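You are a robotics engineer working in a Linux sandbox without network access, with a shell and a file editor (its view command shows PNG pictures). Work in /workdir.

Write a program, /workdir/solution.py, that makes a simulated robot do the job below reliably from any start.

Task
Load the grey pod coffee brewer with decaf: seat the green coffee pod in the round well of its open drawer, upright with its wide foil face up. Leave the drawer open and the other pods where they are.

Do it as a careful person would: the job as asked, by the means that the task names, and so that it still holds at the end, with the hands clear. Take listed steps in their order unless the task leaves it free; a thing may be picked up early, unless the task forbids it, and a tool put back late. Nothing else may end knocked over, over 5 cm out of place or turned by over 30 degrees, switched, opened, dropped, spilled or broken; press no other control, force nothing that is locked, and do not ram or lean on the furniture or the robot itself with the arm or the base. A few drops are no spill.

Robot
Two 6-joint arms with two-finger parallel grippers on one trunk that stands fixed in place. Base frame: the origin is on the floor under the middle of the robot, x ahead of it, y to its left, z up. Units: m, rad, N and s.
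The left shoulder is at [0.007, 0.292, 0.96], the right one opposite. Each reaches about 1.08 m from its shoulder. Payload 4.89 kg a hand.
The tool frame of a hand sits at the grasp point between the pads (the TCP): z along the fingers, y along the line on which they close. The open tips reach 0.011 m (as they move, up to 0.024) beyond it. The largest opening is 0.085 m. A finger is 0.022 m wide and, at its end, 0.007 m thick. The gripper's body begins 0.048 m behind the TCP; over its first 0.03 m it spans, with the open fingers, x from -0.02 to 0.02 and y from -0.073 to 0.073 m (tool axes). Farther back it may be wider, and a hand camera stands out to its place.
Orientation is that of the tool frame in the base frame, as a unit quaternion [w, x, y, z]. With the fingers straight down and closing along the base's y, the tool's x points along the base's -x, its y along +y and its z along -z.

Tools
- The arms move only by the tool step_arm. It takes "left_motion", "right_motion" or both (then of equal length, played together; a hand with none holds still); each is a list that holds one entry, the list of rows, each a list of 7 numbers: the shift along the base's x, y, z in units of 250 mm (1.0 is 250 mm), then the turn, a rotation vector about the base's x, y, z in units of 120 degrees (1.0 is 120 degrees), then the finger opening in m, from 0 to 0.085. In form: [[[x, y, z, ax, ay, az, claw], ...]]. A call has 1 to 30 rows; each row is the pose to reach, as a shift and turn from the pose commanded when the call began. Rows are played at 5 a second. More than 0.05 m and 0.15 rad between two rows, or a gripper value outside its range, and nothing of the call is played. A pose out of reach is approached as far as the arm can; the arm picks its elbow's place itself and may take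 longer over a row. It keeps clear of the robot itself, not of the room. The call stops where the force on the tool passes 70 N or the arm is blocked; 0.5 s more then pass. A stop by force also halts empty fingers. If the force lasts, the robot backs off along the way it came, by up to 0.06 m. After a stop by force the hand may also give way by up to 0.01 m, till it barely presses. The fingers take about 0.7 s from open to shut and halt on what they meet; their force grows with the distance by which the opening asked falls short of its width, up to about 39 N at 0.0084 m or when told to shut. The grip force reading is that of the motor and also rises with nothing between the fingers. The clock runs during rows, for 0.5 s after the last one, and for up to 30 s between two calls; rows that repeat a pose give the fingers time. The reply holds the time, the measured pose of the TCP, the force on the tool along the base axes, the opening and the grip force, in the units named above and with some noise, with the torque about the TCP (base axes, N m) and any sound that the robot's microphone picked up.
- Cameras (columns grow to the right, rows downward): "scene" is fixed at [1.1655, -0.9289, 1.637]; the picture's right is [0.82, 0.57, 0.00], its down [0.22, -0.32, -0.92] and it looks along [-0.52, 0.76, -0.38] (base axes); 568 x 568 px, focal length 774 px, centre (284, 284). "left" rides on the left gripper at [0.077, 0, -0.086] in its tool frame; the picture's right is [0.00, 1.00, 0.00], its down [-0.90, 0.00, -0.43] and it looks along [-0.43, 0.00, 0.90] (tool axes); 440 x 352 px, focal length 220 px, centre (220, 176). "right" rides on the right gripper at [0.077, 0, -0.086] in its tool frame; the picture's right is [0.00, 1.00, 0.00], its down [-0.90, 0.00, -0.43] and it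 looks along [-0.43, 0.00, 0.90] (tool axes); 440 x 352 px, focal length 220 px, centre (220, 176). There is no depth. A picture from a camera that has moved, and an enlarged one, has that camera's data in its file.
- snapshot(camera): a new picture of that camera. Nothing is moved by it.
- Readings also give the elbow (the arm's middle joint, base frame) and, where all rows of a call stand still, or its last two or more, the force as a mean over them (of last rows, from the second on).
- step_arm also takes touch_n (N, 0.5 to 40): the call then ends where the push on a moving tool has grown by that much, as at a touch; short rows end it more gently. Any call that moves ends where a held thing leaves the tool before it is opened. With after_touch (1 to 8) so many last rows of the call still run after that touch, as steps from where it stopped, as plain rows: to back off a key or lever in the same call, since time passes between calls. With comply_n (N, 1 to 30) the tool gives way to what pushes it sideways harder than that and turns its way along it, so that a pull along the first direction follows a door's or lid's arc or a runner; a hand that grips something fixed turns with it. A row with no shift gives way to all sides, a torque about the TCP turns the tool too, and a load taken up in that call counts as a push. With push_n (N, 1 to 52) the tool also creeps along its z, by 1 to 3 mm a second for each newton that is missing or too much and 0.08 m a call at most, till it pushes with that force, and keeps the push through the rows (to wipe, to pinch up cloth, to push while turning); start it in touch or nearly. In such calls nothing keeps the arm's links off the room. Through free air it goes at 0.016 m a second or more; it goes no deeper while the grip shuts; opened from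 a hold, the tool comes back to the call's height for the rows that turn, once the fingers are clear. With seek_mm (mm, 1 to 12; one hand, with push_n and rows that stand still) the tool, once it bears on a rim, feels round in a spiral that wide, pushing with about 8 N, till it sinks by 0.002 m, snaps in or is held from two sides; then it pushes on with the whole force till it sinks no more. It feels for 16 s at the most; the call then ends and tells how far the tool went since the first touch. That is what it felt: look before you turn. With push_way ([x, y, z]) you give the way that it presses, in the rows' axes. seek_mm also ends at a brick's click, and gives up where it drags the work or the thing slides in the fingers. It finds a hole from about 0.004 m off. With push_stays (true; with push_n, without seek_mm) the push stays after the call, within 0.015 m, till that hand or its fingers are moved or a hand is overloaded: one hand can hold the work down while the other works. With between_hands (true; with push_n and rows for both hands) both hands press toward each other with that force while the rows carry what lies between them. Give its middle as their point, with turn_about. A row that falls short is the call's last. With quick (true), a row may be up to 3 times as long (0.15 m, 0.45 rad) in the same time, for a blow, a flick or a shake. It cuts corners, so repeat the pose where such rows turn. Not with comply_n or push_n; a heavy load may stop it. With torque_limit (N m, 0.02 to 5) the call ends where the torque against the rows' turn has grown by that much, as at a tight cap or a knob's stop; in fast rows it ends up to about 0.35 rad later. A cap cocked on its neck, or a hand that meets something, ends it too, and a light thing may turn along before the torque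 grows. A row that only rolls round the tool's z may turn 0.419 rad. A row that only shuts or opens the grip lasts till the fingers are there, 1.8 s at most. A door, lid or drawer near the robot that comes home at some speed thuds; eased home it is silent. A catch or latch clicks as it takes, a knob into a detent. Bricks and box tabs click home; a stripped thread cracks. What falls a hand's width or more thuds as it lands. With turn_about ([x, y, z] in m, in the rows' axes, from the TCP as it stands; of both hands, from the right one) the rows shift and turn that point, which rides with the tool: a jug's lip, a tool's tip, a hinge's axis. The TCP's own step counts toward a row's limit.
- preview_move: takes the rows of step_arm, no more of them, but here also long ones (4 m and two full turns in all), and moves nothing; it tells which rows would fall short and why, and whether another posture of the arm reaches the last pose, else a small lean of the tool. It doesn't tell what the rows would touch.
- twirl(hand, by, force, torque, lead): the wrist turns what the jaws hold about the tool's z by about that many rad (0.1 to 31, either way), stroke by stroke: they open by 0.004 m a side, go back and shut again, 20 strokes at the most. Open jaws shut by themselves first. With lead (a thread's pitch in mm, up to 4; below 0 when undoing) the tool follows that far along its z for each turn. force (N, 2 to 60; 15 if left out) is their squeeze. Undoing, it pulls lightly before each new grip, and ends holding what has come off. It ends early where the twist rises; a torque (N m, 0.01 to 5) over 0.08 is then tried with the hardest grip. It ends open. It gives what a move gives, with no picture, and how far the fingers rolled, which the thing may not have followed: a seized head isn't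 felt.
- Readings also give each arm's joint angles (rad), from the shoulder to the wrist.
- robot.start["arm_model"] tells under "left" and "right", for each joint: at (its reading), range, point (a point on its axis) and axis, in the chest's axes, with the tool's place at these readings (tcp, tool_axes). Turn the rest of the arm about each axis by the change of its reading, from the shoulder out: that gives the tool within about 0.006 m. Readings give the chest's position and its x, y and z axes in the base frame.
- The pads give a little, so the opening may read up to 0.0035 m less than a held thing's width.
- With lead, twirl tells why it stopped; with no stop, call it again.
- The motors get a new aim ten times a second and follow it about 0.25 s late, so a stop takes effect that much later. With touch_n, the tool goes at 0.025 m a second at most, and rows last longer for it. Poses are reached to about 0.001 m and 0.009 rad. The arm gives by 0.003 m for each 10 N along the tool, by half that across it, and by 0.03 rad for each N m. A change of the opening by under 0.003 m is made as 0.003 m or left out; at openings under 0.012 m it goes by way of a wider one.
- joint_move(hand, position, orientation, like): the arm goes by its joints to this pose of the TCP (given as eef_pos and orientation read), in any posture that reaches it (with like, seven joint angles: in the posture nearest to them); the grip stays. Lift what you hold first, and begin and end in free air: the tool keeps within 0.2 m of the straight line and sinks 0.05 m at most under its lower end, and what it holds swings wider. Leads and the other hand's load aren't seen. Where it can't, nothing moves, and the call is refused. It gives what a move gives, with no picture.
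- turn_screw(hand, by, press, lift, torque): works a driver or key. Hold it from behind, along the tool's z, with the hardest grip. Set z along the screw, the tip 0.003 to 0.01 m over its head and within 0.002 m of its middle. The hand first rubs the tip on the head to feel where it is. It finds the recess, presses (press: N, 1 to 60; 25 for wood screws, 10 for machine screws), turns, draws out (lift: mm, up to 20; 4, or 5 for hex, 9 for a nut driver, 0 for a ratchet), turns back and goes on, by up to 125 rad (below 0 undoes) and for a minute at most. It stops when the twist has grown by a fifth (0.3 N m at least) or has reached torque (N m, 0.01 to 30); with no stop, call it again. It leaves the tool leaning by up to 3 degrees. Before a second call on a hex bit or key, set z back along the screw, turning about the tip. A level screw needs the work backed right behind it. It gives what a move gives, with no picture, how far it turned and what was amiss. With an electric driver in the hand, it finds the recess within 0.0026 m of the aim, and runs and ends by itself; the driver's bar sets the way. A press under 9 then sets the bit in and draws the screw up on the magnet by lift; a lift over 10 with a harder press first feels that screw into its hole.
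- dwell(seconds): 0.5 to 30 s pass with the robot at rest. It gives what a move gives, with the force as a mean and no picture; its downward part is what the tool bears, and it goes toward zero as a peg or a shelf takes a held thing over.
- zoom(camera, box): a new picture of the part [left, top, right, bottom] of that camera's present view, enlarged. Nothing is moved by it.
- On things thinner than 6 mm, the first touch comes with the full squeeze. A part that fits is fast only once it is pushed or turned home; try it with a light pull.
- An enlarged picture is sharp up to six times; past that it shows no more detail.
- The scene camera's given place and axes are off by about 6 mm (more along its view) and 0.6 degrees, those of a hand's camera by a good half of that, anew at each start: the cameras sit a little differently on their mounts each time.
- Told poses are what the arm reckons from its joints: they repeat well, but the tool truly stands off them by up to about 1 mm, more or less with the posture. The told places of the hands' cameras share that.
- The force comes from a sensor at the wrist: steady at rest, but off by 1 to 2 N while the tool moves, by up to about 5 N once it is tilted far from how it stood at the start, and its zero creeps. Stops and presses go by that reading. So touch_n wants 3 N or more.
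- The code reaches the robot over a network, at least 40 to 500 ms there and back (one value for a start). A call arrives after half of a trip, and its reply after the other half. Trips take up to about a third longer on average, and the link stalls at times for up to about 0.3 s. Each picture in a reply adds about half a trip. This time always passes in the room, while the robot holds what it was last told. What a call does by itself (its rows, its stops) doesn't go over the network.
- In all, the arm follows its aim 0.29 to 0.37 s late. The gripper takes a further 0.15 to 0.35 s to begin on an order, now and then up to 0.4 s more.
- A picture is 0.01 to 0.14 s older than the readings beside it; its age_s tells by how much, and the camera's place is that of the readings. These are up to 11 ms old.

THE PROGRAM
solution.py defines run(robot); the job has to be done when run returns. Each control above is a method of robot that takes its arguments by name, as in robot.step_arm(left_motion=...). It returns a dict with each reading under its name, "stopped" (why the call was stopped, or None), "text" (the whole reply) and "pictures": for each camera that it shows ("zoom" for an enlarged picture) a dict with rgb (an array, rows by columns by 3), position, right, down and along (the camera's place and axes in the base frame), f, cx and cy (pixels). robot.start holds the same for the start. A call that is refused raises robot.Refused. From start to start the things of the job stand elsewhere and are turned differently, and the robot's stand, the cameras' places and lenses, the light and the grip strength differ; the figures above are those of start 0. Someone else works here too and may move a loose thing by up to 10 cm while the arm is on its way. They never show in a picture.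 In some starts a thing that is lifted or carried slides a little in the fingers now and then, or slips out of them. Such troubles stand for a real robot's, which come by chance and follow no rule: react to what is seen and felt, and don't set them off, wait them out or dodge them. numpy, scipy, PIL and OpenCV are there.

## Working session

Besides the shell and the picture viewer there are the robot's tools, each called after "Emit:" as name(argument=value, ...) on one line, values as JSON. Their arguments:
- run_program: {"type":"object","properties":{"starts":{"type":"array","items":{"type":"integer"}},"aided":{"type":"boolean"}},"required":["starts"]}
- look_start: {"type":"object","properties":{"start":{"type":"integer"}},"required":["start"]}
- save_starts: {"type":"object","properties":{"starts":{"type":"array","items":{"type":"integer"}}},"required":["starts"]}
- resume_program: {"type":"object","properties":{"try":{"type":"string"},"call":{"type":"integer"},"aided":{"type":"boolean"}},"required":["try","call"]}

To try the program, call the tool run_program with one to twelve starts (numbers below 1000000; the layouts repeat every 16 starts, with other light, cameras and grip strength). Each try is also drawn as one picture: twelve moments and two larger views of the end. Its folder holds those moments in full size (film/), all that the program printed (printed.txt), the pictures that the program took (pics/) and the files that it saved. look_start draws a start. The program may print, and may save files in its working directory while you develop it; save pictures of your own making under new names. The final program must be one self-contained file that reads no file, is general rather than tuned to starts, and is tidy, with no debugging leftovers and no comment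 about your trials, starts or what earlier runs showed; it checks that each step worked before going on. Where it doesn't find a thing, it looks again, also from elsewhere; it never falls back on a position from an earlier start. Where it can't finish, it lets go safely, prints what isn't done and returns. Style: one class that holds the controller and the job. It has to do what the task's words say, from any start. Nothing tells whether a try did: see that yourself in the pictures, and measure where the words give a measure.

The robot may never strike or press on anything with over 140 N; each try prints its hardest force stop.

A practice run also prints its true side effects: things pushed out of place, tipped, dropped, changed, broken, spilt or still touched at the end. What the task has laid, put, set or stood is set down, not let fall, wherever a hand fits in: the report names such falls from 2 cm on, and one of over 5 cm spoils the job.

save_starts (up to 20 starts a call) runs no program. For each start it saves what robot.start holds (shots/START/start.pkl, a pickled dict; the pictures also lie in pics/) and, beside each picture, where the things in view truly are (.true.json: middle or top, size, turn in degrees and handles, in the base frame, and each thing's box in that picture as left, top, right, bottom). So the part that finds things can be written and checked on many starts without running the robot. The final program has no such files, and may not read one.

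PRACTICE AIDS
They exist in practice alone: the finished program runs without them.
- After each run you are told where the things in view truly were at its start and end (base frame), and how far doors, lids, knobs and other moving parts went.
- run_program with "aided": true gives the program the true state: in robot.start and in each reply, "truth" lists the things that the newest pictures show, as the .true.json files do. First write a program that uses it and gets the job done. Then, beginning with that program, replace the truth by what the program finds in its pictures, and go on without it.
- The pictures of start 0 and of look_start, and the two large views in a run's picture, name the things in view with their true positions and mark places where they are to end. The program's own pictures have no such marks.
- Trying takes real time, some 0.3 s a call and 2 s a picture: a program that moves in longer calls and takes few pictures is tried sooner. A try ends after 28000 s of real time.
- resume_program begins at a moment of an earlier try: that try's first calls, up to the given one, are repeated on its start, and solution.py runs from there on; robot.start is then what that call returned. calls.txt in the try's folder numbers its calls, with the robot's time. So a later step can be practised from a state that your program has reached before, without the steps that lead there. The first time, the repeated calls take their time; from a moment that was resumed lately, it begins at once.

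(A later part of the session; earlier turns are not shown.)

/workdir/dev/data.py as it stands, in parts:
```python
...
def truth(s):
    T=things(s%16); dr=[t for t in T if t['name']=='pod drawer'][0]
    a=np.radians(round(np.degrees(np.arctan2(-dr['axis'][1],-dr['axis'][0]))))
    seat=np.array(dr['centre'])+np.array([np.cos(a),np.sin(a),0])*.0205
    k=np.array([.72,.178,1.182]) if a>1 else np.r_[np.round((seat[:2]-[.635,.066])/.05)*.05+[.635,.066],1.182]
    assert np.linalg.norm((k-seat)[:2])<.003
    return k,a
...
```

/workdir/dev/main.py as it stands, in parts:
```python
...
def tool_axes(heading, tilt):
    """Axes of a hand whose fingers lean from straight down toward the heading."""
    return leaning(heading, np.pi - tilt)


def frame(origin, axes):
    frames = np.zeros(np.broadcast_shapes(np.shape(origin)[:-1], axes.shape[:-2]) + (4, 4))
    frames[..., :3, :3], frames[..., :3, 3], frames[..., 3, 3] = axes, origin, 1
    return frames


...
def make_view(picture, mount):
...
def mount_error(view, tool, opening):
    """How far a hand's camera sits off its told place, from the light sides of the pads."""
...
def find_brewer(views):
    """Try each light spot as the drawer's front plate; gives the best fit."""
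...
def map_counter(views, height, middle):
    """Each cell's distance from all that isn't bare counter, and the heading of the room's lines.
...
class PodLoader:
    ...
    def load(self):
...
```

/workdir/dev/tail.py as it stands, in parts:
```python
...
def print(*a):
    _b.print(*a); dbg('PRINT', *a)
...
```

```bash
cd /workdir && cat dev/tail.py; cat dev/lg.py; cat runs/014_start27/log.txt; cat runs/014_start27/printed.txt; ls runs/014_start27
```

```text
import time as _time, builtins as _b
_log = open('log.txt', 'w')
np.set_printoptions(precision=3, suppress=True, linewidth=200)
_L = []
def dbg(*a):
    _b.print(f"[{_L[0].state['t']:.1f} cpu {_time.process_time():.1f}]" if _L else '', *a, file=_log, flush=True)
def print(*a):
    _b.print(*a); dbg('PRINT', *a)
def _pose(p):
    if p is None: return 'None'
    z = p[:3, 2]
    return f"{p[:3,3]} z:(hd {np.degrees(heading_of(z)):.0f} pol {np.degrees(np.arccos(np.clip(z[2],-1,1))):.0f}) xz {p[2,0]:.2f}"
def _truth(r):
    for t in r.get('truth', []):
        if t['name'] == 'coffee pod' and t['yaw'] != 180.0: return f"TRUE {t['centre']} tilt {t['tilt']}"
    return ''
def _wrap():
    g = globals(); P = PodLoader
    fo, fp, fb = g['fit_outline'], g['fit_pod'], g['find_brewer']; shares = []
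    def fit_outline(v, o, p, d, r):
        s = fo(v, o, p, d, r); shares.append(s[0])
        if o is brewer_outline and len(v) == 1: dbg('  brewer refit', round(s[0], 2), s[1][:3, 3], round(np.degrees(heading_of(-s[1][:3, 0])), 1))
        return s
    def fit_pod(v, gs, s, l):
        shares.clear(); p = fp(v, gs, s, l); dbg('  fit_pod', len(v), _pose(p), np.round(max(shares or [0]), 2), _L[1]); return p
    def find_brewer(v):
        s = fb(v); dbg('brewer', round(s[0], 2), s[1][:3, 3], round(np.degrees(heading_of(-s[1][:3, 0])), 1)); return s
    g.update(fit_outline=fit_outline, fit_pod=fit_pod, find_brewer=find_brewer)
    st, ini, rt = P.step, P.__init__, P.route_to
    def init(s, robot): ini(s, robot); _L[:] = [s, '', 0]
    def step(s, rows, hand, **o):
        ok = st(s, rows, hand, **o); r = s.state
        extra = [l for l in r['text'].split('\n') if not l.startswith(('left_', 'right_', 'chest', 't:', 'right joints', 'left joints'))]
        dbg('  step', hand[0], len(rows), _pose(s.tool(hand)), 'w', r[hand + '_width'], 'g', r[hand + '_grip_force'], 'q', np.round(np.array(r[hand + '_joint angles'])[JOINTS], 1), ' '.join(extra)[:160]); return ok
    def look(s, camera=None):
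        camera = camera or s.hand; r = s.robot.snapshot(camera=camera); _L[2] += 1; _L[1] = f"pic {_L[2]} " + _truth(r)
        return make_view(r['pictures'][camera], s.mounts[camera])
    def route_to(s, goal):
        r = rt(s, goal)
        if r is None: dbg('  no route', _pose(goal))
        return r
    P.__init__, P.step, P.look, P.route_to = init, step, look, route_to
    for n in ('find_pod', 'pick_up', 'seat_pod', 'put_aside', 'let_go', 'measure_pod'):
        def w(s, *a, _f=getattr(P, n), _n=n):
            dbg(_n, *a, *((s.hand, s.inward, s.counter) if _n == 'find_pod' else ())); return _f(s, *a)
        setattr(P, n, w)
_wrap()
import sys,glob,re
for d in sorted(glob.glob(f'/workdir/runs/{int(sys.argv[1]):03d}_*'),key=lambda d:int(d.split('start')[-1])):
    if len(sys.argv)>2 and d.split('start')[-1] not in sys.argv[2:]: continue
    L=open(d+'/log.txt').read().split('\n'); out=[]; low=1
    for l in L:
        t=l.split(' ')[0][1:]
        if '] brewer' in l: out.append(l.split('] ',1)[1])
        elif 'fit_pod 2' in l: out.append('pod'+(re.sub(r' +',' ',re.search(r'\[ ?[\d.-]+ +[\d.-]+ +[\d.]+ *\]',l).group(0))+re.search(r'pol (\d+)',l).group(1) if 'None' not in l else 'None')+'/'+l.split(' pic')[0].split()[-1])
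        elif 'fit_pod 1' in l:
            s=float(l.split(' pic')[0].split()[-1])
            if 'None' in l: out.append(f'miss{s}')
            else: low=min(low,s)
        elif 'left the tool' in l: out.append('SLIP@'+re.search(r'([\d.]+) *\] z',l).group(1))
        elif 'PRINT' in l and 'slipped' not in l and 'foil up' not in l: out.append(l.split('PRINT ')[1])
        elif 'no route' in l: out.append('noroute')
        elif re.search(r'\] (seat_pod|put_aside)',l): out.append(l.split()[-1])
        elif 'step' in l and re.search('reach|blocked|short|passed|clear',l): out.append('!'+l.split('] ')[-1][:100])
        elif 'RES' in l: out.append(l.split('RES')[1])
    print(d.split('_')[-1],L[-2].split(']')[0],f'low{low}',*out)
[2.3 cpu 0.9]   step l 6 [0.36  0.2   1.371] z:(hd 0 pol 146) xz -0.56 w 0.0851 g 0.0 q [ 0.4 -0.5  1.6  1.6  1.8  0.4] 
[4.3 cpu 0.9]   step r 6 [ 0.36  -0.2    1.372] z:(hd -0 pol 146) xz -0.56 w 0.0851 g 0.0 q [ 0.4 -0.5  1.6  1.6  1.8  0.4] 
[4.3 cpu 2.0] brewer 0.48 [0.634 0.118 1.179] 23.5
[7.1 cpu 2.0]   step l 4 [0.36  0.17  1.373] z:(hd 23 pol 140) xz -0.65 w 0.0851 g 0.1 q [ 0.7 -0.3  1.5  1.5  2.2  1. ] 
[8.7 cpu 2.0]   step r 4 [ 0.36  -0.169  1.371] z:(hd 23 pol 140) xz -0.65 w 0.0851 g 0.0 q [ 0.3 -0.6  1.7  1.8  1.5 -0.1] 
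[8.7 cpu 3.1] brewer 0.54 [0.635 0.116 1.18 ] 23.7
[12.5 cpu 3.4]   step l 7 [0.28  0.38  1.372] z:(hd -14 pol 180) xz -0.01 w 0.0851 g 0.0 q [-0.5 -0.5  1.3  0.8  1.6 -0.5] 
[12.5 cpu 3.4] find_pod right [0.998 0.059 0.   ] 0.9175001997382108
[12.5 cpu 3.5] measure_pod [ 0.372 -0.442  0.938]
[16.0 cpu 3.6]   step r 12 [ 0.363 -0.446  1.096] z:(hd 19 pol 170) xz -0.18 w 0.0665 g 0.0 q [-0.7 -0.7  2.2  1.6  1.4 -1. ] 
[16.0 cpu 3.7]   no route [ 0.302 -0.487  1.069] z:(hd 33 pol 140) xz -0.64
[18.6 cpu 3.8]   step r 11 [ 0.324 -0.494  1.159] z:(hd 44 pol 145) xz -0.57 w 0.0665 g 0.1 q [-1.4 -0.7  2.   0.9  1.1 -2.3] the right upper arm leant on something, up to 53 N stops so far: 1 stopped in row 9 (right hand): the arm was blocked (upper arm on something outside); the comm
[18.6 cpu 3.9] measure_pod [ 0.372 -0.438  0.938]
[20.6 cpu 4.1]   step r 4 [ 0.364 -0.444  1.095] z:(hd 35 pol 170) xz -0.17 w 0.0661 g 0.0 q [-0.7 -0.6  2.1  1.5  1.4 -1.3] the right upper arm leant on something, up to 37 N stops so far: 1
[20.6 cpu 4.3]   no route [ 0.301 -0.485  1.069] z:(hd 33 pol 140) xz -0.64
[22.9 cpu 4.3]   step r 6 [ 0.321 -0.495  1.072] z:(hd 47 pol 143) xz -0.60 w 0.0665 g 0.0 q [-1.4 -0.7  2.2  1.1  1.1 -2.3] the right upper arm leant on something, up to 65 N stops so far: 2 stopped in row 6 (right hand): the arm was blocked; the commanded pose is now the measured on
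[24.0 cpu 4.5]   step r 7 [ 0.32  -0.496  1.075] z:(hd 47 pol 143) xz -0.60 w 0.0665 g 0.0 q [-1.4 -0.7  2.2  1.1  1.1 -2.3] the right upper arm leant on something, up to 34 N hardest press of base, trunk or arm so far: 34 N stops so far: 3 stopped in row 2 (right hand): the arm was b
[24.0 cpu 4.5] measure_pod [ 0.373 -0.442  0.938]
[25.7 cpu 4.7]   step r 9 [ 0.32  -0.496  1.16 ] z:(hd 46 pol 144) xz -0.59 w 0.0665 g 0.1 q [-1.4 -0.7  2.   0.9  1.1 -2.3] the right upper arm leant on something, up to 48 N hardest press of base, trunk or arm so far: 47 N stops so far: 4 stopped in row 5 (right hand): the arm was b
[27.4 cpu 4.8]   step r 17 [ 0.319 -0.491  1.255] z:(hd 45 pol 145) xz -0.58 w 0.0665 g 0.1 q [-1.4 -0.6  1.7  0.7  1.1 -2.3] the right upper arm leant on something, up to 58 N hardest press of base, trunk or arm so far: 47 N stops so far: 5 stopped in row 5 (right hand): the arm was b
[27.4 cpu 4.9] measure_pod [ 0.373 -0.442  0.938]
[28.6 cpu 5.0]   step r 6 [ 0.32  -0.491  1.251] z:(hd 45 pol 145) xz -0.57 w 0.0665 g 0.1 q [-1.4 -0.6  1.7  0.7  1.1 -2.3] the right upper arm leant on something, up to 46 N hardest press of base, trunk or arm so far: 47 N stops so far: 6 stopped in row 2 (right hand): the arm was b
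[29.6 cpu 5.2]   step r 8 [ 0.322 -0.489  1.25 ] z:(hd 45 pol 145) xz -0.57 w 0.0665 g 0.0 q [-1.4 -0.6  1.7  0.7  1.1 -2.3] the right upper arm leant on something, up to 38 N hardest press of base, trunk or arm so far: 47 N stops so far: 7 stopped in row 2 (right hand): the arm was b
[29.6 cpu 5.2] measure_pod [ 0.373 -0.442  0.938]
[30.9 cpu 5.4]   step r 6 [ 0.323 -0.488  1.246] z:(hd 45 pol 146) xz -0.56 w 0.0665 g 0.1 q [-1.4 -0.6  1.7  0.7  1.1 -2.3] the right upper arm leant on something, up to 47 N hardest press of base, trunk or arm so far: 47 N stops so far: 8 stopped in row 2 (right hand): the arm was b
[32.1 cpu 5.6]   step r 20 [ 0.325 -0.473  1.244] z:(hd 45 pol 146) xz -0.56 w 0.0665 g 0.1 q [-1.4 -0.7  1.7  0.7  1.1 -2.2] the right upper arm leant on something, up to 25 N hardest press of base, trunk or arm so far: 47 N stops so far: 9 stopped in row 3 (right hand): the arm was b
[32.1 cpu 5.6] measure_pod [ 0.373 -0.442  0.938]
[34.3 cpu 5.8]   step r 6 [ 0.365 -0.448  1.096] z:(hd 33 pol 170) xz -0.17 w 0.0665 g 0.0 q [-0.7 -0.6  2.1  1.6  1.4 -1.3] hardest press of base, trunk or arm so far: 47 N stops so far: 9
[34.3 cpu 6.0]   no route [ 0.301 -0.485  1.069] z:(hd 33 pol 140) xz -0.64
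[36.7 cpu 6.1]   step r 6 [ 0.319 -0.496  1.072] z:(hd 47 pol 143) xz -0.61 w 0.0665 g 0.1 q [-1.4 -0.7  2.2  1.1  1.1 -2.4] the right upper arm leant on something, up to 98 N hardest press of base, trunk or arm so far: 59 N stops so far: 10 stopped in row 6 (right hand): the arm was 
[38.3 cpu 6.3]   step r 7 [ 0.319 -0.496  1.155] z:(hd 46 pol 143) xz -0.60 w 0.0665 g 0.0 q [-1.4 -0.7  2.   0.9  1.1 -2.4] the right upper arm leant on something, up to 50 N hardest press of base, trunk or arm so far: 59 N stops so far: 11 stopped in row 5 (right hand): the arm was 
[38.3 cpu 6.3] measure_pod [ 0.373 -0.442  0.938]
[40.5 cpu 6.5]   step r 6 [ 0.366 -0.448  1.095] z:(hd 33 pol 170) xz -0.17 w 0.0661 g 0.2 q [-0.7 -0.6  2.1  1.6  1.4 -1.3] the right upper arm leant on something, up to 46 N hardest press of base, trunk or arm so far: 59 N stops so far: 11
[40.5 cpu 6.7]   no route [ 0.301 -0.485  1.069] z:(hd 33 pol 140) xz -0.64
[42.8 cpu 6.8]   step r 6 [ 0.325 -0.493  1.073] z:(hd 47 pol 145) xz -0.58 w 0.0665 g 0.0 q [-1.4 -0.7  2.2  1.1  1.1 -2.3] the right upper arm leant on something, up to 49 N hardest press of base, trunk or arm so far: 59 N stops so far: 12 stopped in row 6 (right hand): the arm was 
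[46.5 cpu 7.0]   step r 14 [ 0.595 -0.145  1.184] z:(hd 33 pol 155) xz -0.42 w 0.0665 g 0.0 q [ 0.2 -0.   1.6  2.   1.4 -0.4] the right upper arm leant on something, up to 9 N hardest press of base, trunk or arm so far: 59 N stops so far: 12
[46.5 cpu 7.0] measure_pod [ 0.373 -0.442  0.938]
[50.0 cpu 7.2]   step r 12 [ 0.364 -0.448  1.096] z:(hd 35 pol 170) xz -0.18 w 0.0665 g 0.0 q [-0.7 -0.6  2.1  1.6  1.4 -1.3] hardest press of base, trunk or arm so far: 59 N stops so far: 12
[50.0 cpu 7.4]   no route [ 0.3   -0.485  1.069] z:(hd 33 pol 140) xz -0.64
[52.5 cpu 7.6]   step r 6 [ 0.323 -0.493  1.074] z:(hd 46 pol 145) xz -0.57 w 0.0665 g 0.1 q [-1.4 -0.7  2.2  1.1  1.1 -2.3] the right upper arm leant on something, up to 64 N hardest press of base, trunk or arm so far: 59 N stops so far: 13 stopped in row 6 (right hand): the arm was 
[57.5 cpu 7.8]   step r 21 [0.515 0.037 1.446] z:(hd 33 pol 155) xz -0.42 w 0.0665 g 0.1 q [ 0.6  0.4  0.5  1.3  1.6 -0. ] the right upper arm leant on something, up to 29 N hardest press of base, trunk or arm so far: 59 N stops so far: 13
[57.5 cpu 7.8] measure_pod [ 0.373 -0.442  0.938]
[62.3 cpu 8.0]   step r 18 [ 0.364 -0.448  1.096] z:(hd 33 pol 170) xz -0.18 w 0.0665 g 0.0 q [-0.7 -0.6  2.1  1.6  1.4 -1.3] hardest press of base, trunk or arm so far: 59 N stops so far: 13
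[62.3 cpu 8.2]   no route [ 0.301 -0.485  1.069] z:(hd 33 pol 140) xz -0.64
[64.6 cpu 8.3]   step r 6 [ 0.325 -0.494  1.073] z:(hd 47 pol 145) xz -0.57 w 0.0665 g 0.1 q [-1.4 -0.7  2.2  1.1  1.1 -2.3] the right upper arm leant on something, up to 56 N hardest press of base, trunk or arm so far: 59 N stops so far: 14 stopped in row 6 (right hand): the arm was 
[64.6 cpu 8.3] PRINT The green pod is not seated: the green pod was not found.
The green pod is not seated: the green pod was not found.
calls.txt
film
film.png
log.txt
pics
printed.txt
solution.py
```

View /workdir/runs/014_start27/film.png

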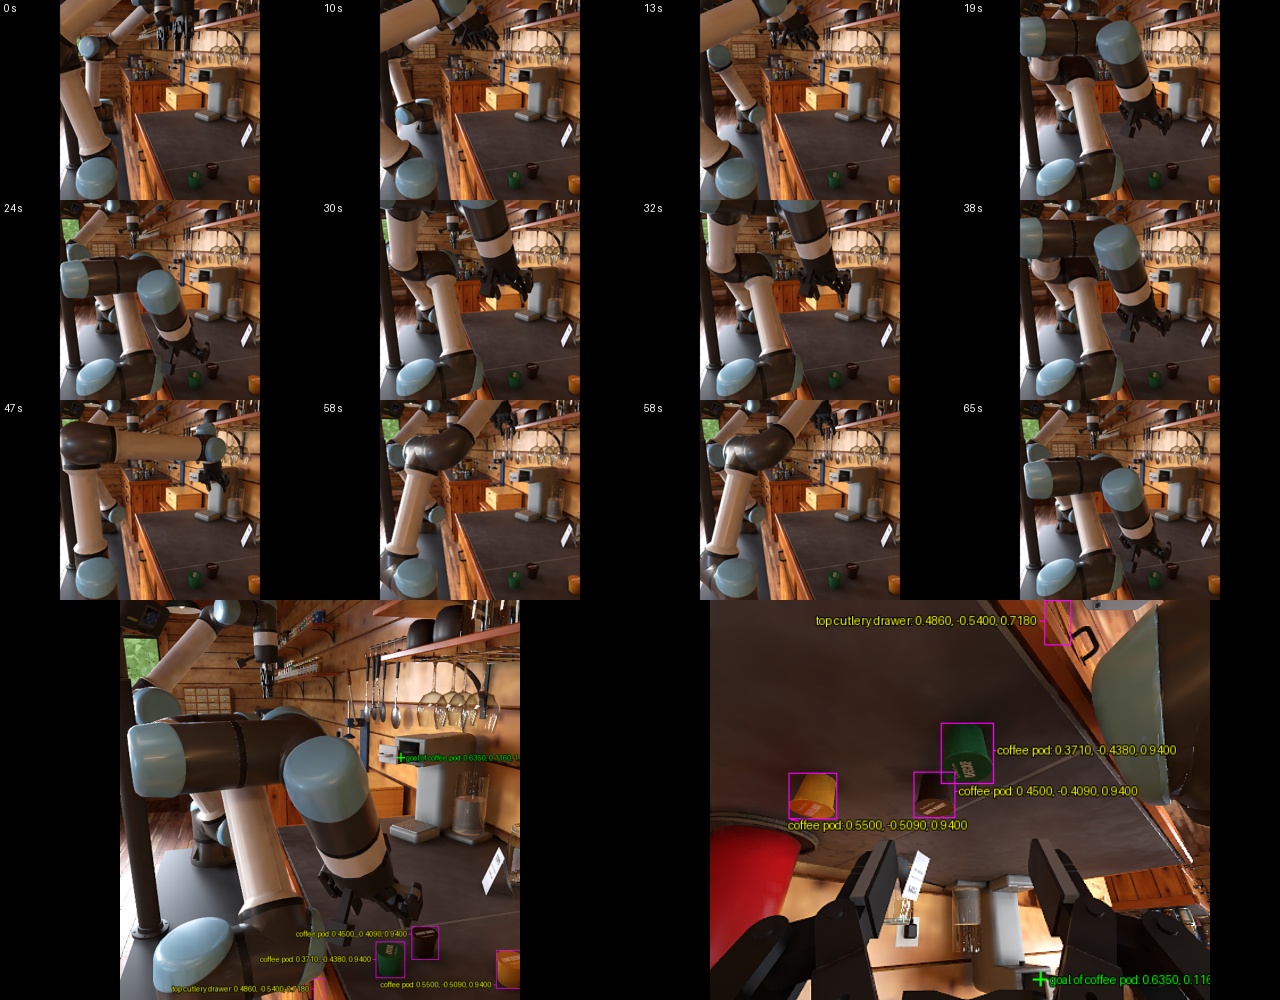

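```bash
cd /workdir && python3 -c "
import pickle,json
s=pickle.load(open('shots/11/start.pkl','rb'))
print(json.dumps(s['arm_model']['right'],default=str))
print({k:v for k,v in s.items() if k not in ('pictures','arm_model','text')})
"; ls runs/014_start27/film; cat dev/data.py; ls dev
```

```text
{"at": [-0.02775, -0.23841, 0.0, 1.14843, 0.90809, 1.57062, -0.02688], "range": [[-2.96706, 2.96706], [-1.65806, 1.95477], [0.0, 0.0], [0.03491, 2.86234], [-1.15192, 4.76475], [-2.96706, 2.96706], [-3.05433, 3.05433]], "point": [[0.06, -0.42, 0.0], [0.0638, -0.2821, 0.0], [0.0638, -0.2821, 0.0], [-0.0401, -0.4102, 0.413], [0.2692, -0.4188, 0.6536], [0.2728, -0.2918, 0.6536], [0.3725, -0.2946, 0.5534]], "axis": [[0.0, 0.0, 1.0], [0.0277, 0.9996, 0.0], [0.0, 0.0, 0.0], [0.0277, 0.9996, 0.0], [-0.0277, -0.9996, 0.0], [-0.9996, 0.0277, 0.0019], [-0.0019, 0.0001, -1.0]], "slides": [false, false, false, false, false, false, false], "tcp": [0.3723, -0.2946, 0.4113], "tool_axes": [[-1.0, 0.0008, 0.0019], [0.0008, 1.0, 0.0001], [-0.0019, 0.0001, -1.0]]}
{'stopped': None, 't': 0.0, 'left_eef_pos': [0.3877, 0.0082, 1.3721], 'left_orientation': [0.0, 0.0, 1.0, -0.001], 'left_force': [0.0, 0.0, 0.0], 'left_wrist_torque': [0.0, 0.0, 0.0], 'left_width': 0.0852, 'left_grip_force': 0.0, 'left_joint angles': [0.641, 0.236, 0.0, 0.672, 0.909, 1.571, 0.641], 'left_elbow': [0.1361, 0.355, 1.373], 'right_eef_pos': [0.3722, -0.2947, 1.3712], 'right_orientation': [-0.001, 0.001, 1.0, 0.0], 'right_force': [0.0, 0.0, 0.0], 'right_wrist_torque': [0.0, 0.0, 0.0], 'right_width': 0.0852, 'right_grip_force': 0.2, 'right_joint angles': [-0.028, -0.239, 0.0, 1.148, 0.908, 1.571, -0.026], 'right_elbow': [-0.04, -0.41, 1.3729], 'chest position': [0.0, -0.0002, 0.96], 'chest axes': [[1.0, -0.0004, 0.0], [0.0004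, 1.0, 0.0], [0.0, 0.0, 1.0]]}
00_0s.png
01_10s.png
02_13s.png
03_19s.png
04_24s.png
05_30s.png
06_32s.png
07_38s.png
08_47s.png
09_58s.png
10_58s.png
11_65s.png
import pickle,glob,sys,numpy as np,cv2
sys.path.insert(0,'/workdir/dev')
from lib0 import *
def runs(pat='008_*'):
    for d in sorted(glob.glob('/workdir/runs/'+pat)):
        yield d.split('/')[-1],pickle.load(open(d+'/data.pkl','rb'))
def frame(seat,head):
    return np.array(seat,float),Rot.from_euler('z',head+np.pi).as_matrix()
def ray(p,u,v):
    d=p['along']+p['right']*(u-p['cx'])/p['f']+p['down']*(v-p['cy'])/p['f']; return d/np.linalg.norm(d)
def sheet(ims,cols,path='/workdir/pics/a.png'):
    h=max(i.shape[0] for i in ims); w=max(i.shape[1] for i in ims)
    S=np.zeros((h*((len(ims)+cols-1)//cols),w*cols,3),np.uint8)
    for i,x in enumerate(ims): S[(i//cols)*h:(i//cols)*h+x.shape[0],(i%cols)*w:(i%cols)*w+x.shape[1]]=x
    cv2.imwrite(path,S[...,::-1])
def draw_boxes(pic,boxes,o,R,scale=1):
    im=cv2.resize(pic['rgb'],None,fx=scale,fy=scale,interpolation=cv2.INTER_CUBIC)
    for b in boxes:
        b=np.array(b[:6]).reshape(3,2)/1e3
        C=np.array([[b[0,i],b[1,j],b[2,k]] for i in(0,1) for j in(0,1) for k in(0,1)])
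        P=proj(pic,o+C@R.T)*scale-.5
        for i in range(8):
            for m in(1,2,4):
                if not i&m: cv2.line(im,tuple((P[i]*16).astype(int)),tuple((P[i|m]*16).astype(int)),(0,255,0),1,cv2.LINE_AA,4)
    return im
import json
def things(s):
    return [t for c in('scene','left','right') for t in json.load(open(f'/workdir/shots/{s}/pics/000_{c}.true.json'))['things']]
def truth(s):
    T=things(s%16); dr=[t for t in T if t['name']=='pod drawer'][0]
    a=np.radians(round(np.degrees(np.arctan2(-dr['axis'][1],-dr['axis'][0]))))
    seat=np.array(dr['centre'])+np.array([np.cos(a),np.sin(a),0])*.0205
    k=np.array([.72,.178,1.182]) if a>1 else np.r_[np.round((seat[:2]-[.635,.066])/.05)*.05+[.635,.066],1.182]
    assert np.linalg.norm((k-seat)[:2])<.003
    return k,a
def true_pod(s): return np.array([t for t in things(s%16) if t['name']=='coffee pod' and t['yaw']!=180.][0]['centre'])
aided1.py
aided2.py
base.py
cal.pkl
calib_brewer.py
calib_pod.py
data.py
ed.py
kin.py
lg.py
lib0.py
main.py
mont.py
mont2.py
pod.py
podobs.pkl
see.py
stress.py
t0.py
t1.py
t2.py
t3.py
t4.py
t_f.py
tail.py
tri.py
vis.py
```

```bash
cd /workdir && sed -e 's/ cpu [0-9.]*//' -e 's/  */ /g' -e 's/stops so far.*//' runs/014_start16/log.txt | grep -v "fit_pod 1 \[" | cut -c1-150 | head -150
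```

```text
[2.4] step l 6 [0.36 0.201 1.371] z:(hd -0 pol 146) xz -0.57 w 0.0851 g 0.0 q [ 0.4 -0.5 1.6 1.7 1.8 0.4] 
[4.6] step r 6 [ 0.36 -0.2 1.372] z:(hd -0 pol 145) xz -0.57 w 0.0851 g 0.1 q [ 0.4 -0.5 1.6 1.7 1.8 0.4] 
[4.6] brewer 0.54 [0.72 0.178 1.185] 68.2
[8.8] step l 6 [0.28 0.38 1.372] z:(hd -34 pol 180) xz -0.01 w 0.0851 g 0.1 q [-0.5 -0.5 1.3 0.8 1.6 -0.5] 
[8.8] find_pod right [0.679 0.734 0. ] 0.922934432516779
[8.8] measure_pod [ 0.765 -0.151 0.943]
[13.1] step r 14 [ 0.756 -0.154 1.101] z:(hd 17 pol 170) xz -0.17 w 0.0665 g 0.1 q [ 0.2 0.5 1.1 1.8 1.6 -0.1] 
[15.5] step r 6 [ 0.696 -0.2 1.075] z:(hd 32 pol 140) xz -0.65 w 0.0665 g 0.1 q [ 0. 0.2 1.9 2.7 1.2 -0.4] 
[15.5] fit_pod 2 [ 0.768 -0.154 0.941] z:(hd -55 pol 2) xz -0.02 0.75 pic 7 TRUE [0.768, -0.154, 0.94] tilt 0
[15.5] pick_up
[18.6] step r 2 [ 0.713 -0.189 1.018] z:(hd 33 pol 132) xz -0.74 w 0.0665 g 0.0 q [ 0. 0.3 2. 3. 1.2 -0.4] 
[18.6] fit_pod 1 None 0.34 pic 8 TRUE [0.803, -0.113, 0.94] tilt 0
[18.6] PRINT The pod is not where it was.
[18.6] let_go
[20.1] step r 2 [ 0.713 -0.189 1.018] z:(hd 33 pol 132) xz -0.74 w 0.0665 g 0.1 q [ 0. 0.3 2. 3. 1.2 -0.4] 
[21.5] step r 3 [ 0.67 -0.217 1.065] z:(hd 33 pol 132) xz -0.74 w 0.066 g 0.0 q [-0.1 0.1 2. 2.9 1.1 -0.4] 
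[21.5] find_pod right [0.679 0.734 0. ] 0.922934432516779
[21.5] measure_pod [ 0.8 -0.108 0.943]
[24.1] step r 6 [ 0.791 -0.114 1.101] z:(hd 31 pol 170) xz -0.17 w 0.0665 g 0.0 q [ 0.2 0.6 0.9 1.7 1.5 -0.3] 
[26.4] step r 6 [ 0.744 -0.145 1.075] z:(hd 32 pol 140) xz -0.65 w 0.0665 g 0.0 q [ 0.1 0.3 1.7 2.7 1.3 -0.4] 
[26.4] fit_pod 2 [ 0.815 -0.099 0.942] z:(hd -62 pol 2) xz -0.01 0.78 pic 12 TRUE [0.816, -0.099, 0.94] tilt 0
[26.4] pick_up
[30.5] step r 8 [ 0.801 -0.162 1.021] z:(hd 77 pol 132) xz -0.75 w 0.0665 g 0.2 q [-0.1 0.6 1.4 2.1 0.7 -1.4] 
[33.4] step r 6 [ 0.808 -0.129 0.989] z:(hd 78 pol 132) xz -0.74 w 0.066 g 0.1 q [-0. 0.6 1.4 2.2 0.8 -1.3] 
[36.3] step r 6 [ 0.815 -0.098 0.96 ] z:(hd 77 pol 132) xz -0.74 w 0.0665 g 0.1 q [ 0. 0.7 1.4 2.3 0.8 -1.2] 
[38.9] step r 2 [ 0.815 -0.098 0.96 ] z:(hd 77 pol 132) xz -0.74 w 0.0437 g 19.8 q [ 0. 0.7 1.4 2.3 0.8 -1.2] 
[41.2] step r 6 [ 0.815 -0.098 1.025] z:(hd 77 pol 132) xz -0.74 w 0.0437 g 19.6 q [ 0. 0.6 1.3 2.2 0.8 -1.2] 
[41.2] seat_pod
[45.3] step r 14 [0.665 0.038 1.026] z:(hd 68 pol 130) xz -0.76 w 0.0437 g 19.8 q [ 0.3 0.5 1.7 2.8 0.9 -0.7] 
[48.8] step r 13 [0.665 0.037 1.29 ] z:(hd 68 pol 130) xz -0.77 w 0.0437 g 19.1 q [ 0.3 0.3 1.2 2.1 0.9 -0.7] 
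[50.5] step r 7 [0.701 0.128 1.29 ] z:(hd 68 pol 130) xz -0.76 w 0.0384 g 0.0 q [ 0.4 0.5 0.9 2.1 1. -0.6] heard: thud, thud stopped in row 5 (right h
[50.5] PRINT The pod slipped out of the fingers.
[50.5] let_go
[52.0] step r 2 [0.701 0.127 1.289] z:(hd 68 pol 130) xz -0.76 w 0.0665 g 0.0 q [ 0.4 0.5 0.9 2.1 1. -0.6] 
[53.4] step r 3 [0.681 0.078 1.335] z:(hd 68 pol 130) xz -0.77 w 0.0665 g 0.0 q [ 0.3 0.4 1. 2. 0.9 -0.6] 
[55.1] find_pod right [0.679 0.734 0. ] 0.922934432516779
[55.1] measure_pod [0.675 0.054 0.943]
[58.3] step r 9 [0.671 0.045 1.101] z:(hd 63 pol 170) xz -0.17 w 0.0665 g 0.1 q [ 0.4 0.6 1. 1.7 1.5 -0.6] 
[60.8] step r 6 [ 0.641 -0.033 1.074] z:(hd 62 pol 140) xz -0.64 w 0.0665 g 0.1 q [ 0.2 0.2 1.7 2.5 1.1 -0.7] 
[60.8] fit_pod 2 [0.685 0.047 0.941] z:(hd 122 pol 179) xz 0.01 0.69 pic 21 TRUE [0.686, 0.047, 0.94] tilt 180
[60.8] pick_up
[64.2] step r 4 [ 0.651 -0.018 1.008] z:(hd 62 pol 128) xz -0.79 w 0.0665 g 0.1 q [ 0.2 0.4 1.9 3. 0.9 -0.6] 
[67.0] step r 6 [0.666 0.012 0.979] z:(hd 62 pol 128) xz -0.79 w 0.0665 g 0.0 q [ 0.2 0.5 1.8 3. 0.9 -0.6] 
[70.0] step r 6 [0.684 0.045 0.951] z:(hd 62 pol 128) xz -0.79 w 0.0665 g 0.2 q [ 0.3 0.6 1.7 3.1 1. -0.6] 
[72.6] step r 2 [0.684 0.045 0.95 ] z:(hd 62 pol 128) xz -0.79 w 0.0407 g 26.3 q [ 0.3 0.6 1.7 3.1 1. -0.6] 
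[74.9] step r 6 [0.684 0.045 1.016] z:(hd 62 pol 128) xz -0.79 w 0.0407 g 26.2 q [ 0.3 0.5 1.7 2.9 1. -0.6] 
[74.9] seat_pod
[74.9] fit_pod 1 None 0.48 pic 26 TRUE [0.685, 0.048, 1.006] tilt 180
[74.9] seat_pod
[74.9] fit_pod 1 None 0.49 pic 27 TRUE [0.685, 0.048, 1.006] tilt 180
[74.9] put_aside
[81.9] step r 25 [ 0.726 -0.007 1.024] z:(hd -18 pol 156) xz 0.36 w 0.0407 g 26.6 q [ 0.5 0.6 1.2 2.1 1.9 -1.9] 
[83.7] step r 5 [ 0.744 -0.002 1.011] z:(hd -31 pol 144) xz 0.59 w 0.0407 g 26.5 q [ 0.5 0.7 1.2 2.2 2.1 -2.2] 
[87.0] step r 9 [ 0.744 -0.002 0.947] z:(hd -29 pol 144) xz 0.59 w 0.0407 g 26.5 q [ 0.5 0.7 1.3 2.4 2.1 -2.2] 
[87.0] let_go
[88.8] step r 2 [ 0.744 -0.002 0.947] z:(hd -29 pol 144) xz 0.59 w 0.066 g 0.0 q [ 0.5 0.7 1.3 2.4 2.1 -2.2] 
[90.2] step r 3 [0.708 0.018 1.003] z:(hd -29 pol 144) xz 0.59 w 0.066 g 0.1 q [ 0.6 0.6 1.3 2.2 2.1 -2.1] 
[90.2] find_pod right [0.679 0.734 0. ] 0.922934432516779
[90.2] measure_pod [ 0.747 -0.015 0.943]
[94.1] step r 12 [ 0.748 -0.025 1.102] z:(hd 93 pol 170) xz -0.17 w 0.066 g 0.0 q [ 0.3 0.7 0.7 1.5 1.4 -1.3] 
[96.5] step r 6 [ 0.729 -0.102 1.075] z:(hd 77 pol 140) xz -0.64 w 0.066 g 0.0 q [ 0.1 0.4 1.5 2.1 0.9 -1.2] 
[96.5] fit_pod 2 [ 0.748 -0.012 0.94 ] z:(hd -32 pol 83) xz -0.99 0.77 pic 32 TRUE [0.748, -0.011, 0.94] tilt 82
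[96.5] pick_up
[102.4] step r 16 [0.704 0.015 1.007] z:(hd -32 pol 132) xz 0.74 w 0.066 g 0.1 q [ 0.6 0.7 1.3 2.4 2.3 -2.1] 
[105.2] step r 6 [ 0.73 -0.003 0.979] z:(hd -32 pol 132) xz 0.74 w 0.066 g 0.1 q [ 0.6 0.7 1.3 2.5 2.3 -2.2] 
[108.2] step r 6 [ 0.76 -0.021 0.948] z:(hd -32 pol 132) xz 0.74 w 0.066 g 0.0 q [ 0.6 0.8 1.3 2.6 2.3 -2.2] 
[110.7] step r 2 [ 0.76 -0.022 0.949] z:(hd -31 pol 132) xz 0.74 w 0.0439 g 20.0 q [ 0.6 0.8 1.3 2.6 2.3 -2.2] 
[112.9] step r 6 [ 0.76 -0.022 1.012] z:(hd -31 pol 132) xz 0.74 w 0.0439 g 19.5 q [ 0.5 0.7 1.3 2.5 2.3 -2.2] 
[112.9] seat_pod
[112.9] seat_pod
[112.9] put_aside
[117.1] step r 11 [ 0.767 -0.016 1.017] z:(hd -30 pol 136) xz 0.70 w 0.0439 g 19.1 q [ 0.5 0.7 1.2 2.4 2.2 -2.2] 
[120.5] step r 9 [ 0.768 -0.017 0.951] z:(hd -30 pol 136) xz 0.70 w 0.0439 g 19.4 q [ 0.5 0.8 1.3 2.5 2.2 -2.2] 
[120.5] let_go
[122.3] step r 2 [ 0.768 -0.017 0.951] z:(hd -30 pol 136) xz 0.70 w 0.0665 g 0.1 q [ 0.5 0.8 1.3 2.5 2.2 -2.2] 
[123.7] step r 3 [0.725 0.007 1.001] z:(hd -30 pol 136) xz 0.70 w 0.0665 g 0.0 q [ 0.6 0.7 1.3 2.4 2.2 -2.2] 
[123.7] find_pod right [0.679 0.734 0. ] 0.922934432516779
[123.7] measure_pod [ 0.752 -0.012 0.943]
[127.6] step r 12 [ 0.753 -0.022 1.101] z:(hd 92 pol 170) xz -0.17 w 0.0665 g 0.0 q [ 0.3 0.7 0.7 1.5 1.4 -1.3] 
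[130.1] step r 6 [ 0.735 -0.101 1.075] z:(hd 78 pol 140) xz -0.64 w 0.0665 g 0.0 q [ 0.1 0.4 1.4 2.1 0.9 -1.2] 
[130.1] fit_pod 2 [ 0.753 -0.009 0.94 ] z:(hd -34 pol 83) xz -0.99 0.8 pic 43 TRUE [0.754, -0.009, 0.94] tilt 82
[130.1] pick_up
[135.8] step r 16 [0.727 0.009 1.024] z:(hd -34 pol 147) xz 0.54 w 0.0665 g 0.1 q [ 0.6 0.7 1.2 2.1 2.1 -2.1] 
[138.6] step r 6 [ 0.745 -0.006 0.987] z:(hd -33 pol 147) xz 0.55 w 0.0665 g 0.2 q [ 0.5 0.7 1.2 2.2 2.1 -2.1] 
[141.5] step r 6 [ 0.767 -0.019 0.951] z:(hd -33 pol 147) xz 0.55 w 0.0665 g 0.2 q [ 0.5 0.8 1.2 2.3 2.1 -2.1] 
[144.0] step r 2 [ 0.767 -0.019 0.95 ] z:(hd -33 pol 147) xz 0.55 w 0.0444 g 20.0 q [ 0.5 0.8 1.2 2.3 2.1 -2.1] 
[146.3] step r 6 [ 0.767 -0.019 1.015] z:(hd -33 pol 147) xz 0.55 w 0.0444 g 19.8 q [ 0.5 0.7 1.1 2.1 2.1 -2.1] 
[146.3] seat_pod
[146.3] seat_pod
[146.3] put_aside
[148.7] step r 2 [ 0.768 -0.016 1.016] z:(hd -31 pol 148) xz 0.53 w 0.0444 g 19.6 q [ 0.5 0.7 1.1 2.1 2. -2.2] 
[152.0] step r 9 [ 0.769 -0.016 0.95 ] z:(hd -30 pol 148) xz 0.53 w 0.0444 g 19.3 q [ 0.5 0.8 1.2 2.3 2. -2.2] 
[152.0] let_go
[153.8] step r 2 [ 0.769 -0.016 0.95 ] z:(hd -31 pol 148) xz 0.53 w 0.0655 g 0.0 q [ 0.5 0.8 1.2 2.3 2. -2.2] 
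[155.2] step r 3 [0.737 0.003 1.01 ] z:(hd -30 pol 148) xz 0.53 w 0.0655 g 0.1 q [ 0.5 0.7 1.2 2.1 2.1 -2.2] 
[155.2] find_pod right [0.679 0.734 0. ] 0.922934432516779
[155.2] measure_pod [0.767 0.021 0.943]
[161.7] step r 25 [0.76 0.014 1.101] z:(hd 46 pol 170) xz -0.17 w 0.0655 g 0.0 q [ 0.4 0.7 0.7 1.6 1.5 -0.5] 
[164.1] step r 6 [ 0.71 -0.043 1.075] z:(hd 47 pol 140) xz -0.65 w 0.0655 g 0.1 q [ 0.2 0.4 1.6 2.6 1.2 -0.5] 
[164.1] fit_pod 2 [0.766 0.022 0.94 ] z:(hd -17 pol 86) xz -1.00 0.67 pic 54 TRUE [0.767, 0.022, 0.94] tilt 82
[164.1] pick_up
[168.4] step r 10 [0.717 0.037 1.008] z:(hd -17 pol 132) xz -0.74 w 0.0655 g 0.2 q [0.6 0.7 1.4 2.7 2.2 0.7] 
[171.3] step r 6 [0.748 0.026 0.979] z:(hd -17 pol 132) xz -0.74 w 0.0655 g 0.1 q [0.6 0.7 1.4 2.7 2.2 0.7] 
[174.2] step r 6 [0.781 0.016 0.948] z:(hd -17 pol 132) xz -0.74 w 0.0655 g 0.0 q [0.5 0.8 1.3 2.7 2.2 0.7] 
[176.8] step r 2 [0.781 0.016 0.948] z:(hd -17 pol 132) xz -0.74 w 0.0437 g 19.2 q [0.5 0.8 1.3 2.7 2.2 0.7] 
[179.1] step r 6 [0.781 0.016 1.013] z:(hd -17 pol 132) xz -0.74 w 0.0437 g 19.7 q [0.5 0.7 1.3 2.6 2.2 0.7] 
[179.1] seat_pod
[179.1] seat_pod
[179.1] put_aside
[179.1] no route [ 0.763 -0.019 1.012] z:(hd -45 pol 132) xz -0.74
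[182.2] step r 4 [ 0.766 -0.015 1.013] z:(hd -30 pol 132) xz -0.75 w 0.0384 g 0.1 q [0.6 0.7 1.3 2.5 2.3 0.9] stopped in row 4 (right hand): the held 
[182.2] PRINT The pod slipped out of the fingers.
[182.2] let_go
[183.5] step r 2 [ 0.766 -0.015 1.013] z:(hd -30 pol 132) xz -0.75 w 0.0665 g 0.1 q [0.6 0.7 1.3 2.5 2.3 0.9] 
[184.9] step r 3 [0.721 0.011 1.06 ] z:(hd -30 pol 132) xz -0.75 w 0.0665 g 0.0 q [0.6 0.6 1.3 2.3 2.3 1. ] 
[186.6] find_pod right [0.679 0.734 0. ] 0.922934432516779
[186.6] measure_pod [ 0.78 -0.047 0.943]
[189.8] step r 8 [ 0.77 -0.047 1.101] z:(hd 3 pol 170) xz -0.18 w 0.0665 g 0.0 q [0.3 0.7 0.8 1.7 1.6 0.3] 
[192.2] step r 6 [ 0.704 -0.08 1.075] z:(hd 17 pol 140) xz -0.64 w 0.0665 g 0.0 q [0.3 0.3 1.7 2.7 1.6 0. ] 
[192.2] fit_pod 2 [ 0.791 -0.055 0.94 ] z:(hd 178 pol 178) xz 0.04 0.66 pic 65 TRUE [0.79, -0.055, 0.94] tilt 180
[192.2] pick_up
[195.1] step r 4 [ 0.734 -0.09 1.014] z:(hd 32 pol 135) xz -0.71 w 0.0665 g 0.0 q [ 0.2 0.4 1.8 3. 1.3 -0.3] 
[197.8] step r 6 [ 0.76 -0.075 0.984] z:(hd 32 pol 135) xz -0.71 w 0.0665 g 0.0 q [ 0.2 0.5 1.7 3. 1.3 -0.3] 
[200.7] step r 6 [ 0.787 -0.056 0.952] z:(hd 32 pol 135) xz -0.71 w 0.0665 g 0.0 q [ 0.2 0.6 1.6 3. 1.3 -0.2] 
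[203.4] step r 2 [ 0.787 -0.056 0.952] z:(hd 32 pol 135) xz -0.71 w 0.0412 g 33.4 q [ 0.2 0.6 1.6 3. 1.3 -0.2] 
[205.7] step r 6 [ 0.787 -0.056 1.017] z:(hd 32 pol 135) xz -0.71 w 0.0412 g 0.2 q [ 0.2 0.5 1.6 2.9 1.3 -0.2] 
[205.7] seat_pod
[205.7] seat_pod
[205.7] put_aside
[205.7] no route [0.747 0.002 1.009] z:(hd -60 pol 124) xz 0.83
[205.7] no route [ 0.745 -0. 1.009] z:(hd -45 pol 124) xz 0.83
[205.7] no route [ 0.745 -0. 1.01 ] z:(hd -45 pol 128) xz 0.79
[212.9] step r 25 [ 0.739 -0.03 1.032] z:(hd -26 pol 142) xz 0.47 w 0.0412 g 32.3 q [ 0.5 0.6 1.3 2.3 2.1 -1.6] 
[215.4] step r 9 [ 0.743 -0.003 1.01 ] z:(hd -30 pol 124) xz 0.83 w 0.034 g 0.1 q [ 0.6 0.7 1.3 2.6 2.4 -2.3] stopped in row 9 (right hand): the held 
[215.4] PRINT The pod slipped out of the fingers.
[215.4] let_go
[217.2] step r 2 [ 0.743 -0.003 1.01 ] z:(hd -30 pol 124) xz 0.83 w 0.066 g 0.0 q [ 0.6 0.7 1.3 2.6 2.4 -2.3] 
[218.5] step r 3 [0.693 0.026 1.049] z:(hd -30 pol 124) xz 0.83 w 0.066 g 0.1 q [ 0.7 0.6 1.3 2.5 2.5 -2.2] 
[220.2] find_pod right [0.679 0.734 0. ] 0.922934432516779
[220.2] measure_pod [0.987 0.023 0.943]
[226.3] step r 23 [ 0.928 -0.041 1.075] z:(hd 47 pol 140) xz -0.64 w 0.066 g 0.0 q [ 0.2 0.9 0.8 2.2 1.2 -0.5] 
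[228.7] step r 6 [ 0.902 -0.008 1.074] z:(hd 17 pol 140) xz -0.64 w 0.066 g 0.0 q [0.3 0.8 0.9 2.4 1.6 0. ] 
[228.7] fit_pod 2 [0.994 0.028 0.94 ] z:(hd -85 pol 82) xz -0.99 0.75 pic 76 TRUE [0.995, 0.029, 0.939] tilt 83
[228.7] pick_up
[228.7] PRINT The hand found no way to the pod.
[228.7] find_pod right [0.679 0.734 0. ] 0.922934432516779
[228.7] measure_pod [0.985 0.026 0.943]
[231.6] step r 2 [ 0.902 -0. 1.076] z:(hd 17 pol 140) xz -0.64 w 0.066 g 0.1 q [0.3 0.8 0.9 2.4 1.6 0. ] 
[234.0] step r 6 [ 0.926 -0.038 1.075] z:(hd 47 pol 140) xz -0.64 w 0.066 g 0.0 q [ 0.2 0.9 0.8 2.2 1.2 -0.5] 
[234.0] fit_pod 2 [0.994 0.028 0.94 ] z:(hd -85 pol 83) xz -0.99 0.75 pic 80 TRUE [0.995, 0.029, 0.939] tilt 83
```

View /workdir/runs/014_start16/film.png

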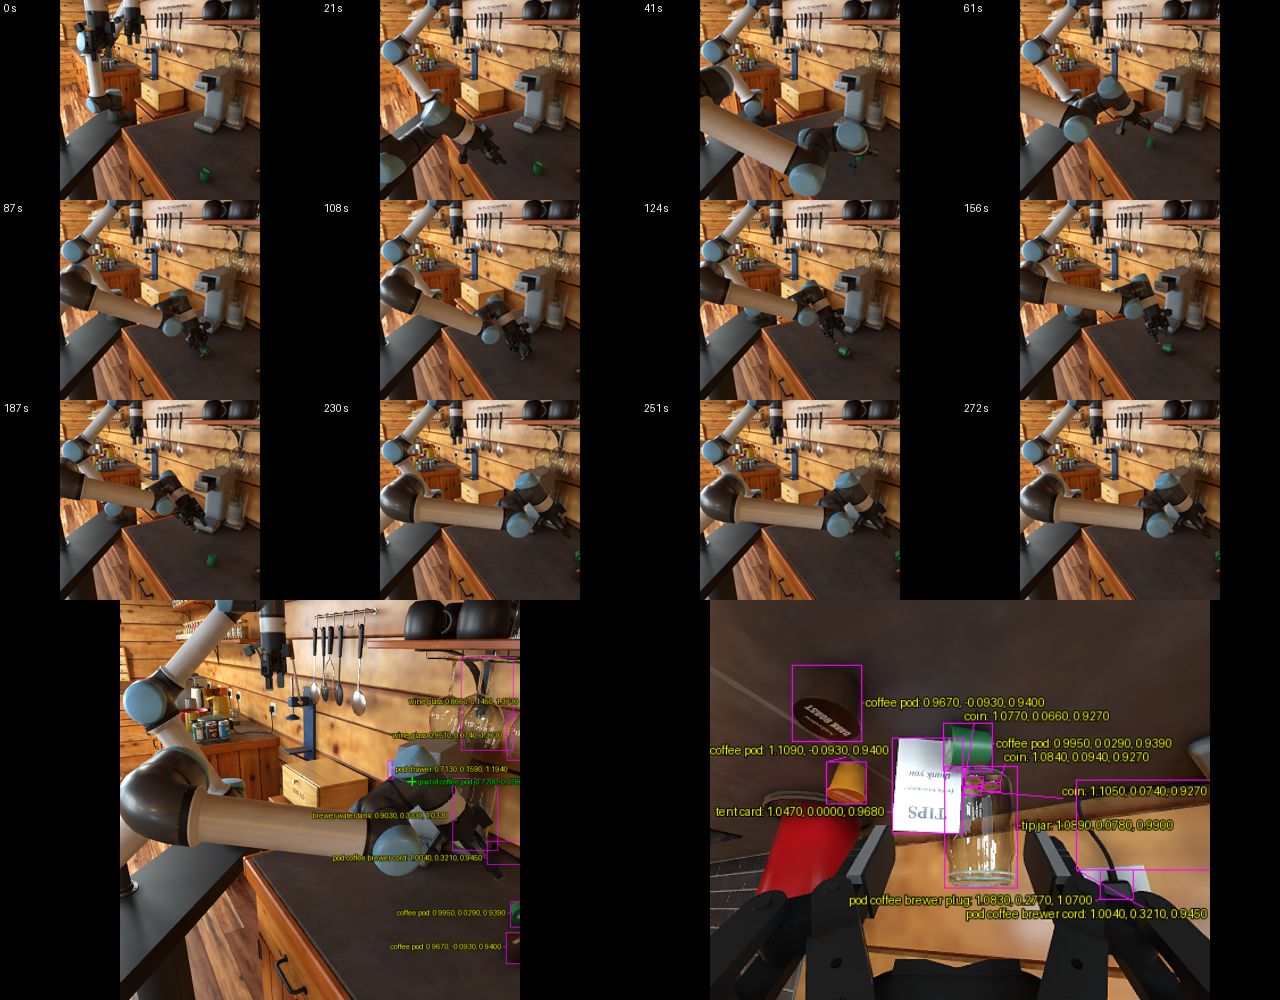

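```bash
cd /workdir && cat dev/ed.py; ls runs/014_start27/pics | head -20; cat runs/014_start27/pics/$(ls runs/014_start27/pics | grep json | sed -n 4p); ls -d runs/* | tr '\n' ' '; sed -n 1,12p runs/014_start27/calls.txt | cut -c1-150
```

```text
import sys
def edit(*pairs, path='/workdir/dev/main.py'):
    s=open(path).read()
    for a,b in zip(pairs[::2],pairs[1::2]):
        if isinstance(a,tuple):
            i=s.index(a[0]); j=s.index(a[1],i+1); s=s[:i]+b+s[j:]
        else:
            assert s.count(a)==1,(s.count(a),a); s=s.replace(a,b)
    open(path,'w').write(s)
000_left.json
000_left.png
000_right.json
000_right.png
000_scene.json
000_scene.png
002_left.json
002_left.png
004_right.json
004_right.png
007_left.json
007_left.png
009_right.json
009_right.png
010_scene.json
010_scene.png
012_right.json
012_right.png
013_scene.json
013_scene.png
{"position": [0.2499, 0.2006, 1.4001], "right": [0.0022, 1.0, 0.0034], "down": [0.505, -0.0041, 0.8631], "along": [0.8631, -0.0001, -0.505], "f": 219.7, "cx": 220.0, "cy": 176.0, "age_s": 0.105}runs/002_start1 runs/003_start1 runs/004_start1 runs/005_start1 runs/005_start6 runs/006_start0 runs/006_start7 runs/007_start0 runs/007_start7 runs/008_start10 runs/008_start11 runs/008_start2 runs/008_start3 runs/008_start4 runs/008_start5 runs/008_start8 runs/008_start9 runs/009_start2 runs/010_start1 runs/011_start1 runs/012_start1 runs/012_start3 runs/013_start1 runs/014_start16 runs/014_start17 runs/014_start18 runs/014_start20 runs/014_start23 runs/014_start27 1 2.3 s step_arm
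2 2.4 s snapshot
3 4.3 s step_arm
4 4.4 s snapshot
5 7.1 s step_arm
6 7.1 s snapshot
7 8.7 s step_arm
8 8.8 s snapshot
9 10.0 s snapshot
10 12.5 s step_arm
11 12.6 s snapshot
12 12.8 s snapshot
```

```bash
cd /workdir && cat > dev/surv.py <<'EOF'
import sys,glob,json,pickle,numpy as np,cv2
sys.path.insert(0,'/workdir/dev')
import main as M
from data import truth
def pic(path):
    j=json.load(open(path[:-4]+'.json')); j={k:np.array(v) if isinstance(v,list) else v for k,v in j.items()}
    j['rgb']=cv2.imread(path)[...,::-1].copy(); return j
def survey_views(d):
    s=int(d.split('start')[-1]); st=pickle.load(open(f'/workdir/shots/{s%16}/start.pkl','rb'))
    mounts={}; views=[]
    for h in ('left','right'):
        p=pic(f'{d}/pics/000_{h}.png'); ax=np.array([p['right'],p['down'],p['along']]).T
        T=np.array([[0,1,0],[-.9,0,-.43],[-.43,0,.9]]).T; T/=np.linalg.norm(T,axis=0)
        R=M.tool_axes(0,0); tool=M.frame(p['position']-R@M.CAMERA,R)
        mounts[h]=M.mount_error(M.make_view(p,np.zeros(3)),tool,0.0852); views.append(M.make_view(p,mounts[h]))
    views+=[M.make_view(pic(f'{d}/pics/002_left.png'),mounts['left']),M.make_view(pic(f'{d}/pics/004_right.png'),mounts['right'])]
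    return s,views
if __name__=='__main__':
    for d in sorted(glob.glob('/workdir/runs/'+sys.argv[1])):
        s,views=survey_views(d); seat,hd=truth(s)
        share,b=M.find_brewer(views[-2:])
        ls=M.light_spots
        M.light_spots=lambda v:np.array([p for p in ls(v) if np.linalg.norm(p-seat)>0.13])
        s2,b2=M.find_brewer(views[-2:]); M.light_spots=ls
        print(s,round(share,2),np.round((b[:3,3]-seat)*1e3),'| false',round(s2,2),np.round((b2[:3,3]-seat)*1e3))
        free,lines=M.map_counter(views,0.92,seat+0.15*b[:3,0])
        pickle.dump((free,lines),open(f'/workdir/dev/map{s%16}.pkl','wb'))
EOF
python3 dev/surv.py '014_*'
```

```text
16 0.55 [-2. -1.  2.] | false 0.34 [-132. -325.   30.]
17 0.5 [ 6.  0. -5.] | false 0.34 [ 234. -351.  121.]
18 0.49 [-3.  2. -1.] | false 0.3 [ 339. -386.  101.]Traceback (most recent call last):
  File "/workdir/dev/surv.py", line 20, in <module>
    s,views=survey_views(d); seat,hd=truth(s)
            ~~~~~~~~~~~~^^^
  File "/workdir/dev/surv.py", line 16, in survey_views
    views+=[M.make_view(pic(f'{d}/pics/002_left.png'),mounts['left']),M.make_view(pic(f'{d}/pics/004_right.png'),mounts['right'])]
                                                                                  ~~~^^^^^^^^^^^^^^^^^^^^^^^^^^^
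  File "/workdir/dev/surv.py", line 6, in pic
    j=json.load(open(path[:-4]+'.json')); j={k:np.array(v) if isinstance(v,list) else v for k,v in j.items()}
                ~~~~^^^^^^^^^^^^^^^^^^^
FileNotFoundError: [Errno 2] No such file or directory: '/workdir/runs/014_start20/pics/004_right.json'
```

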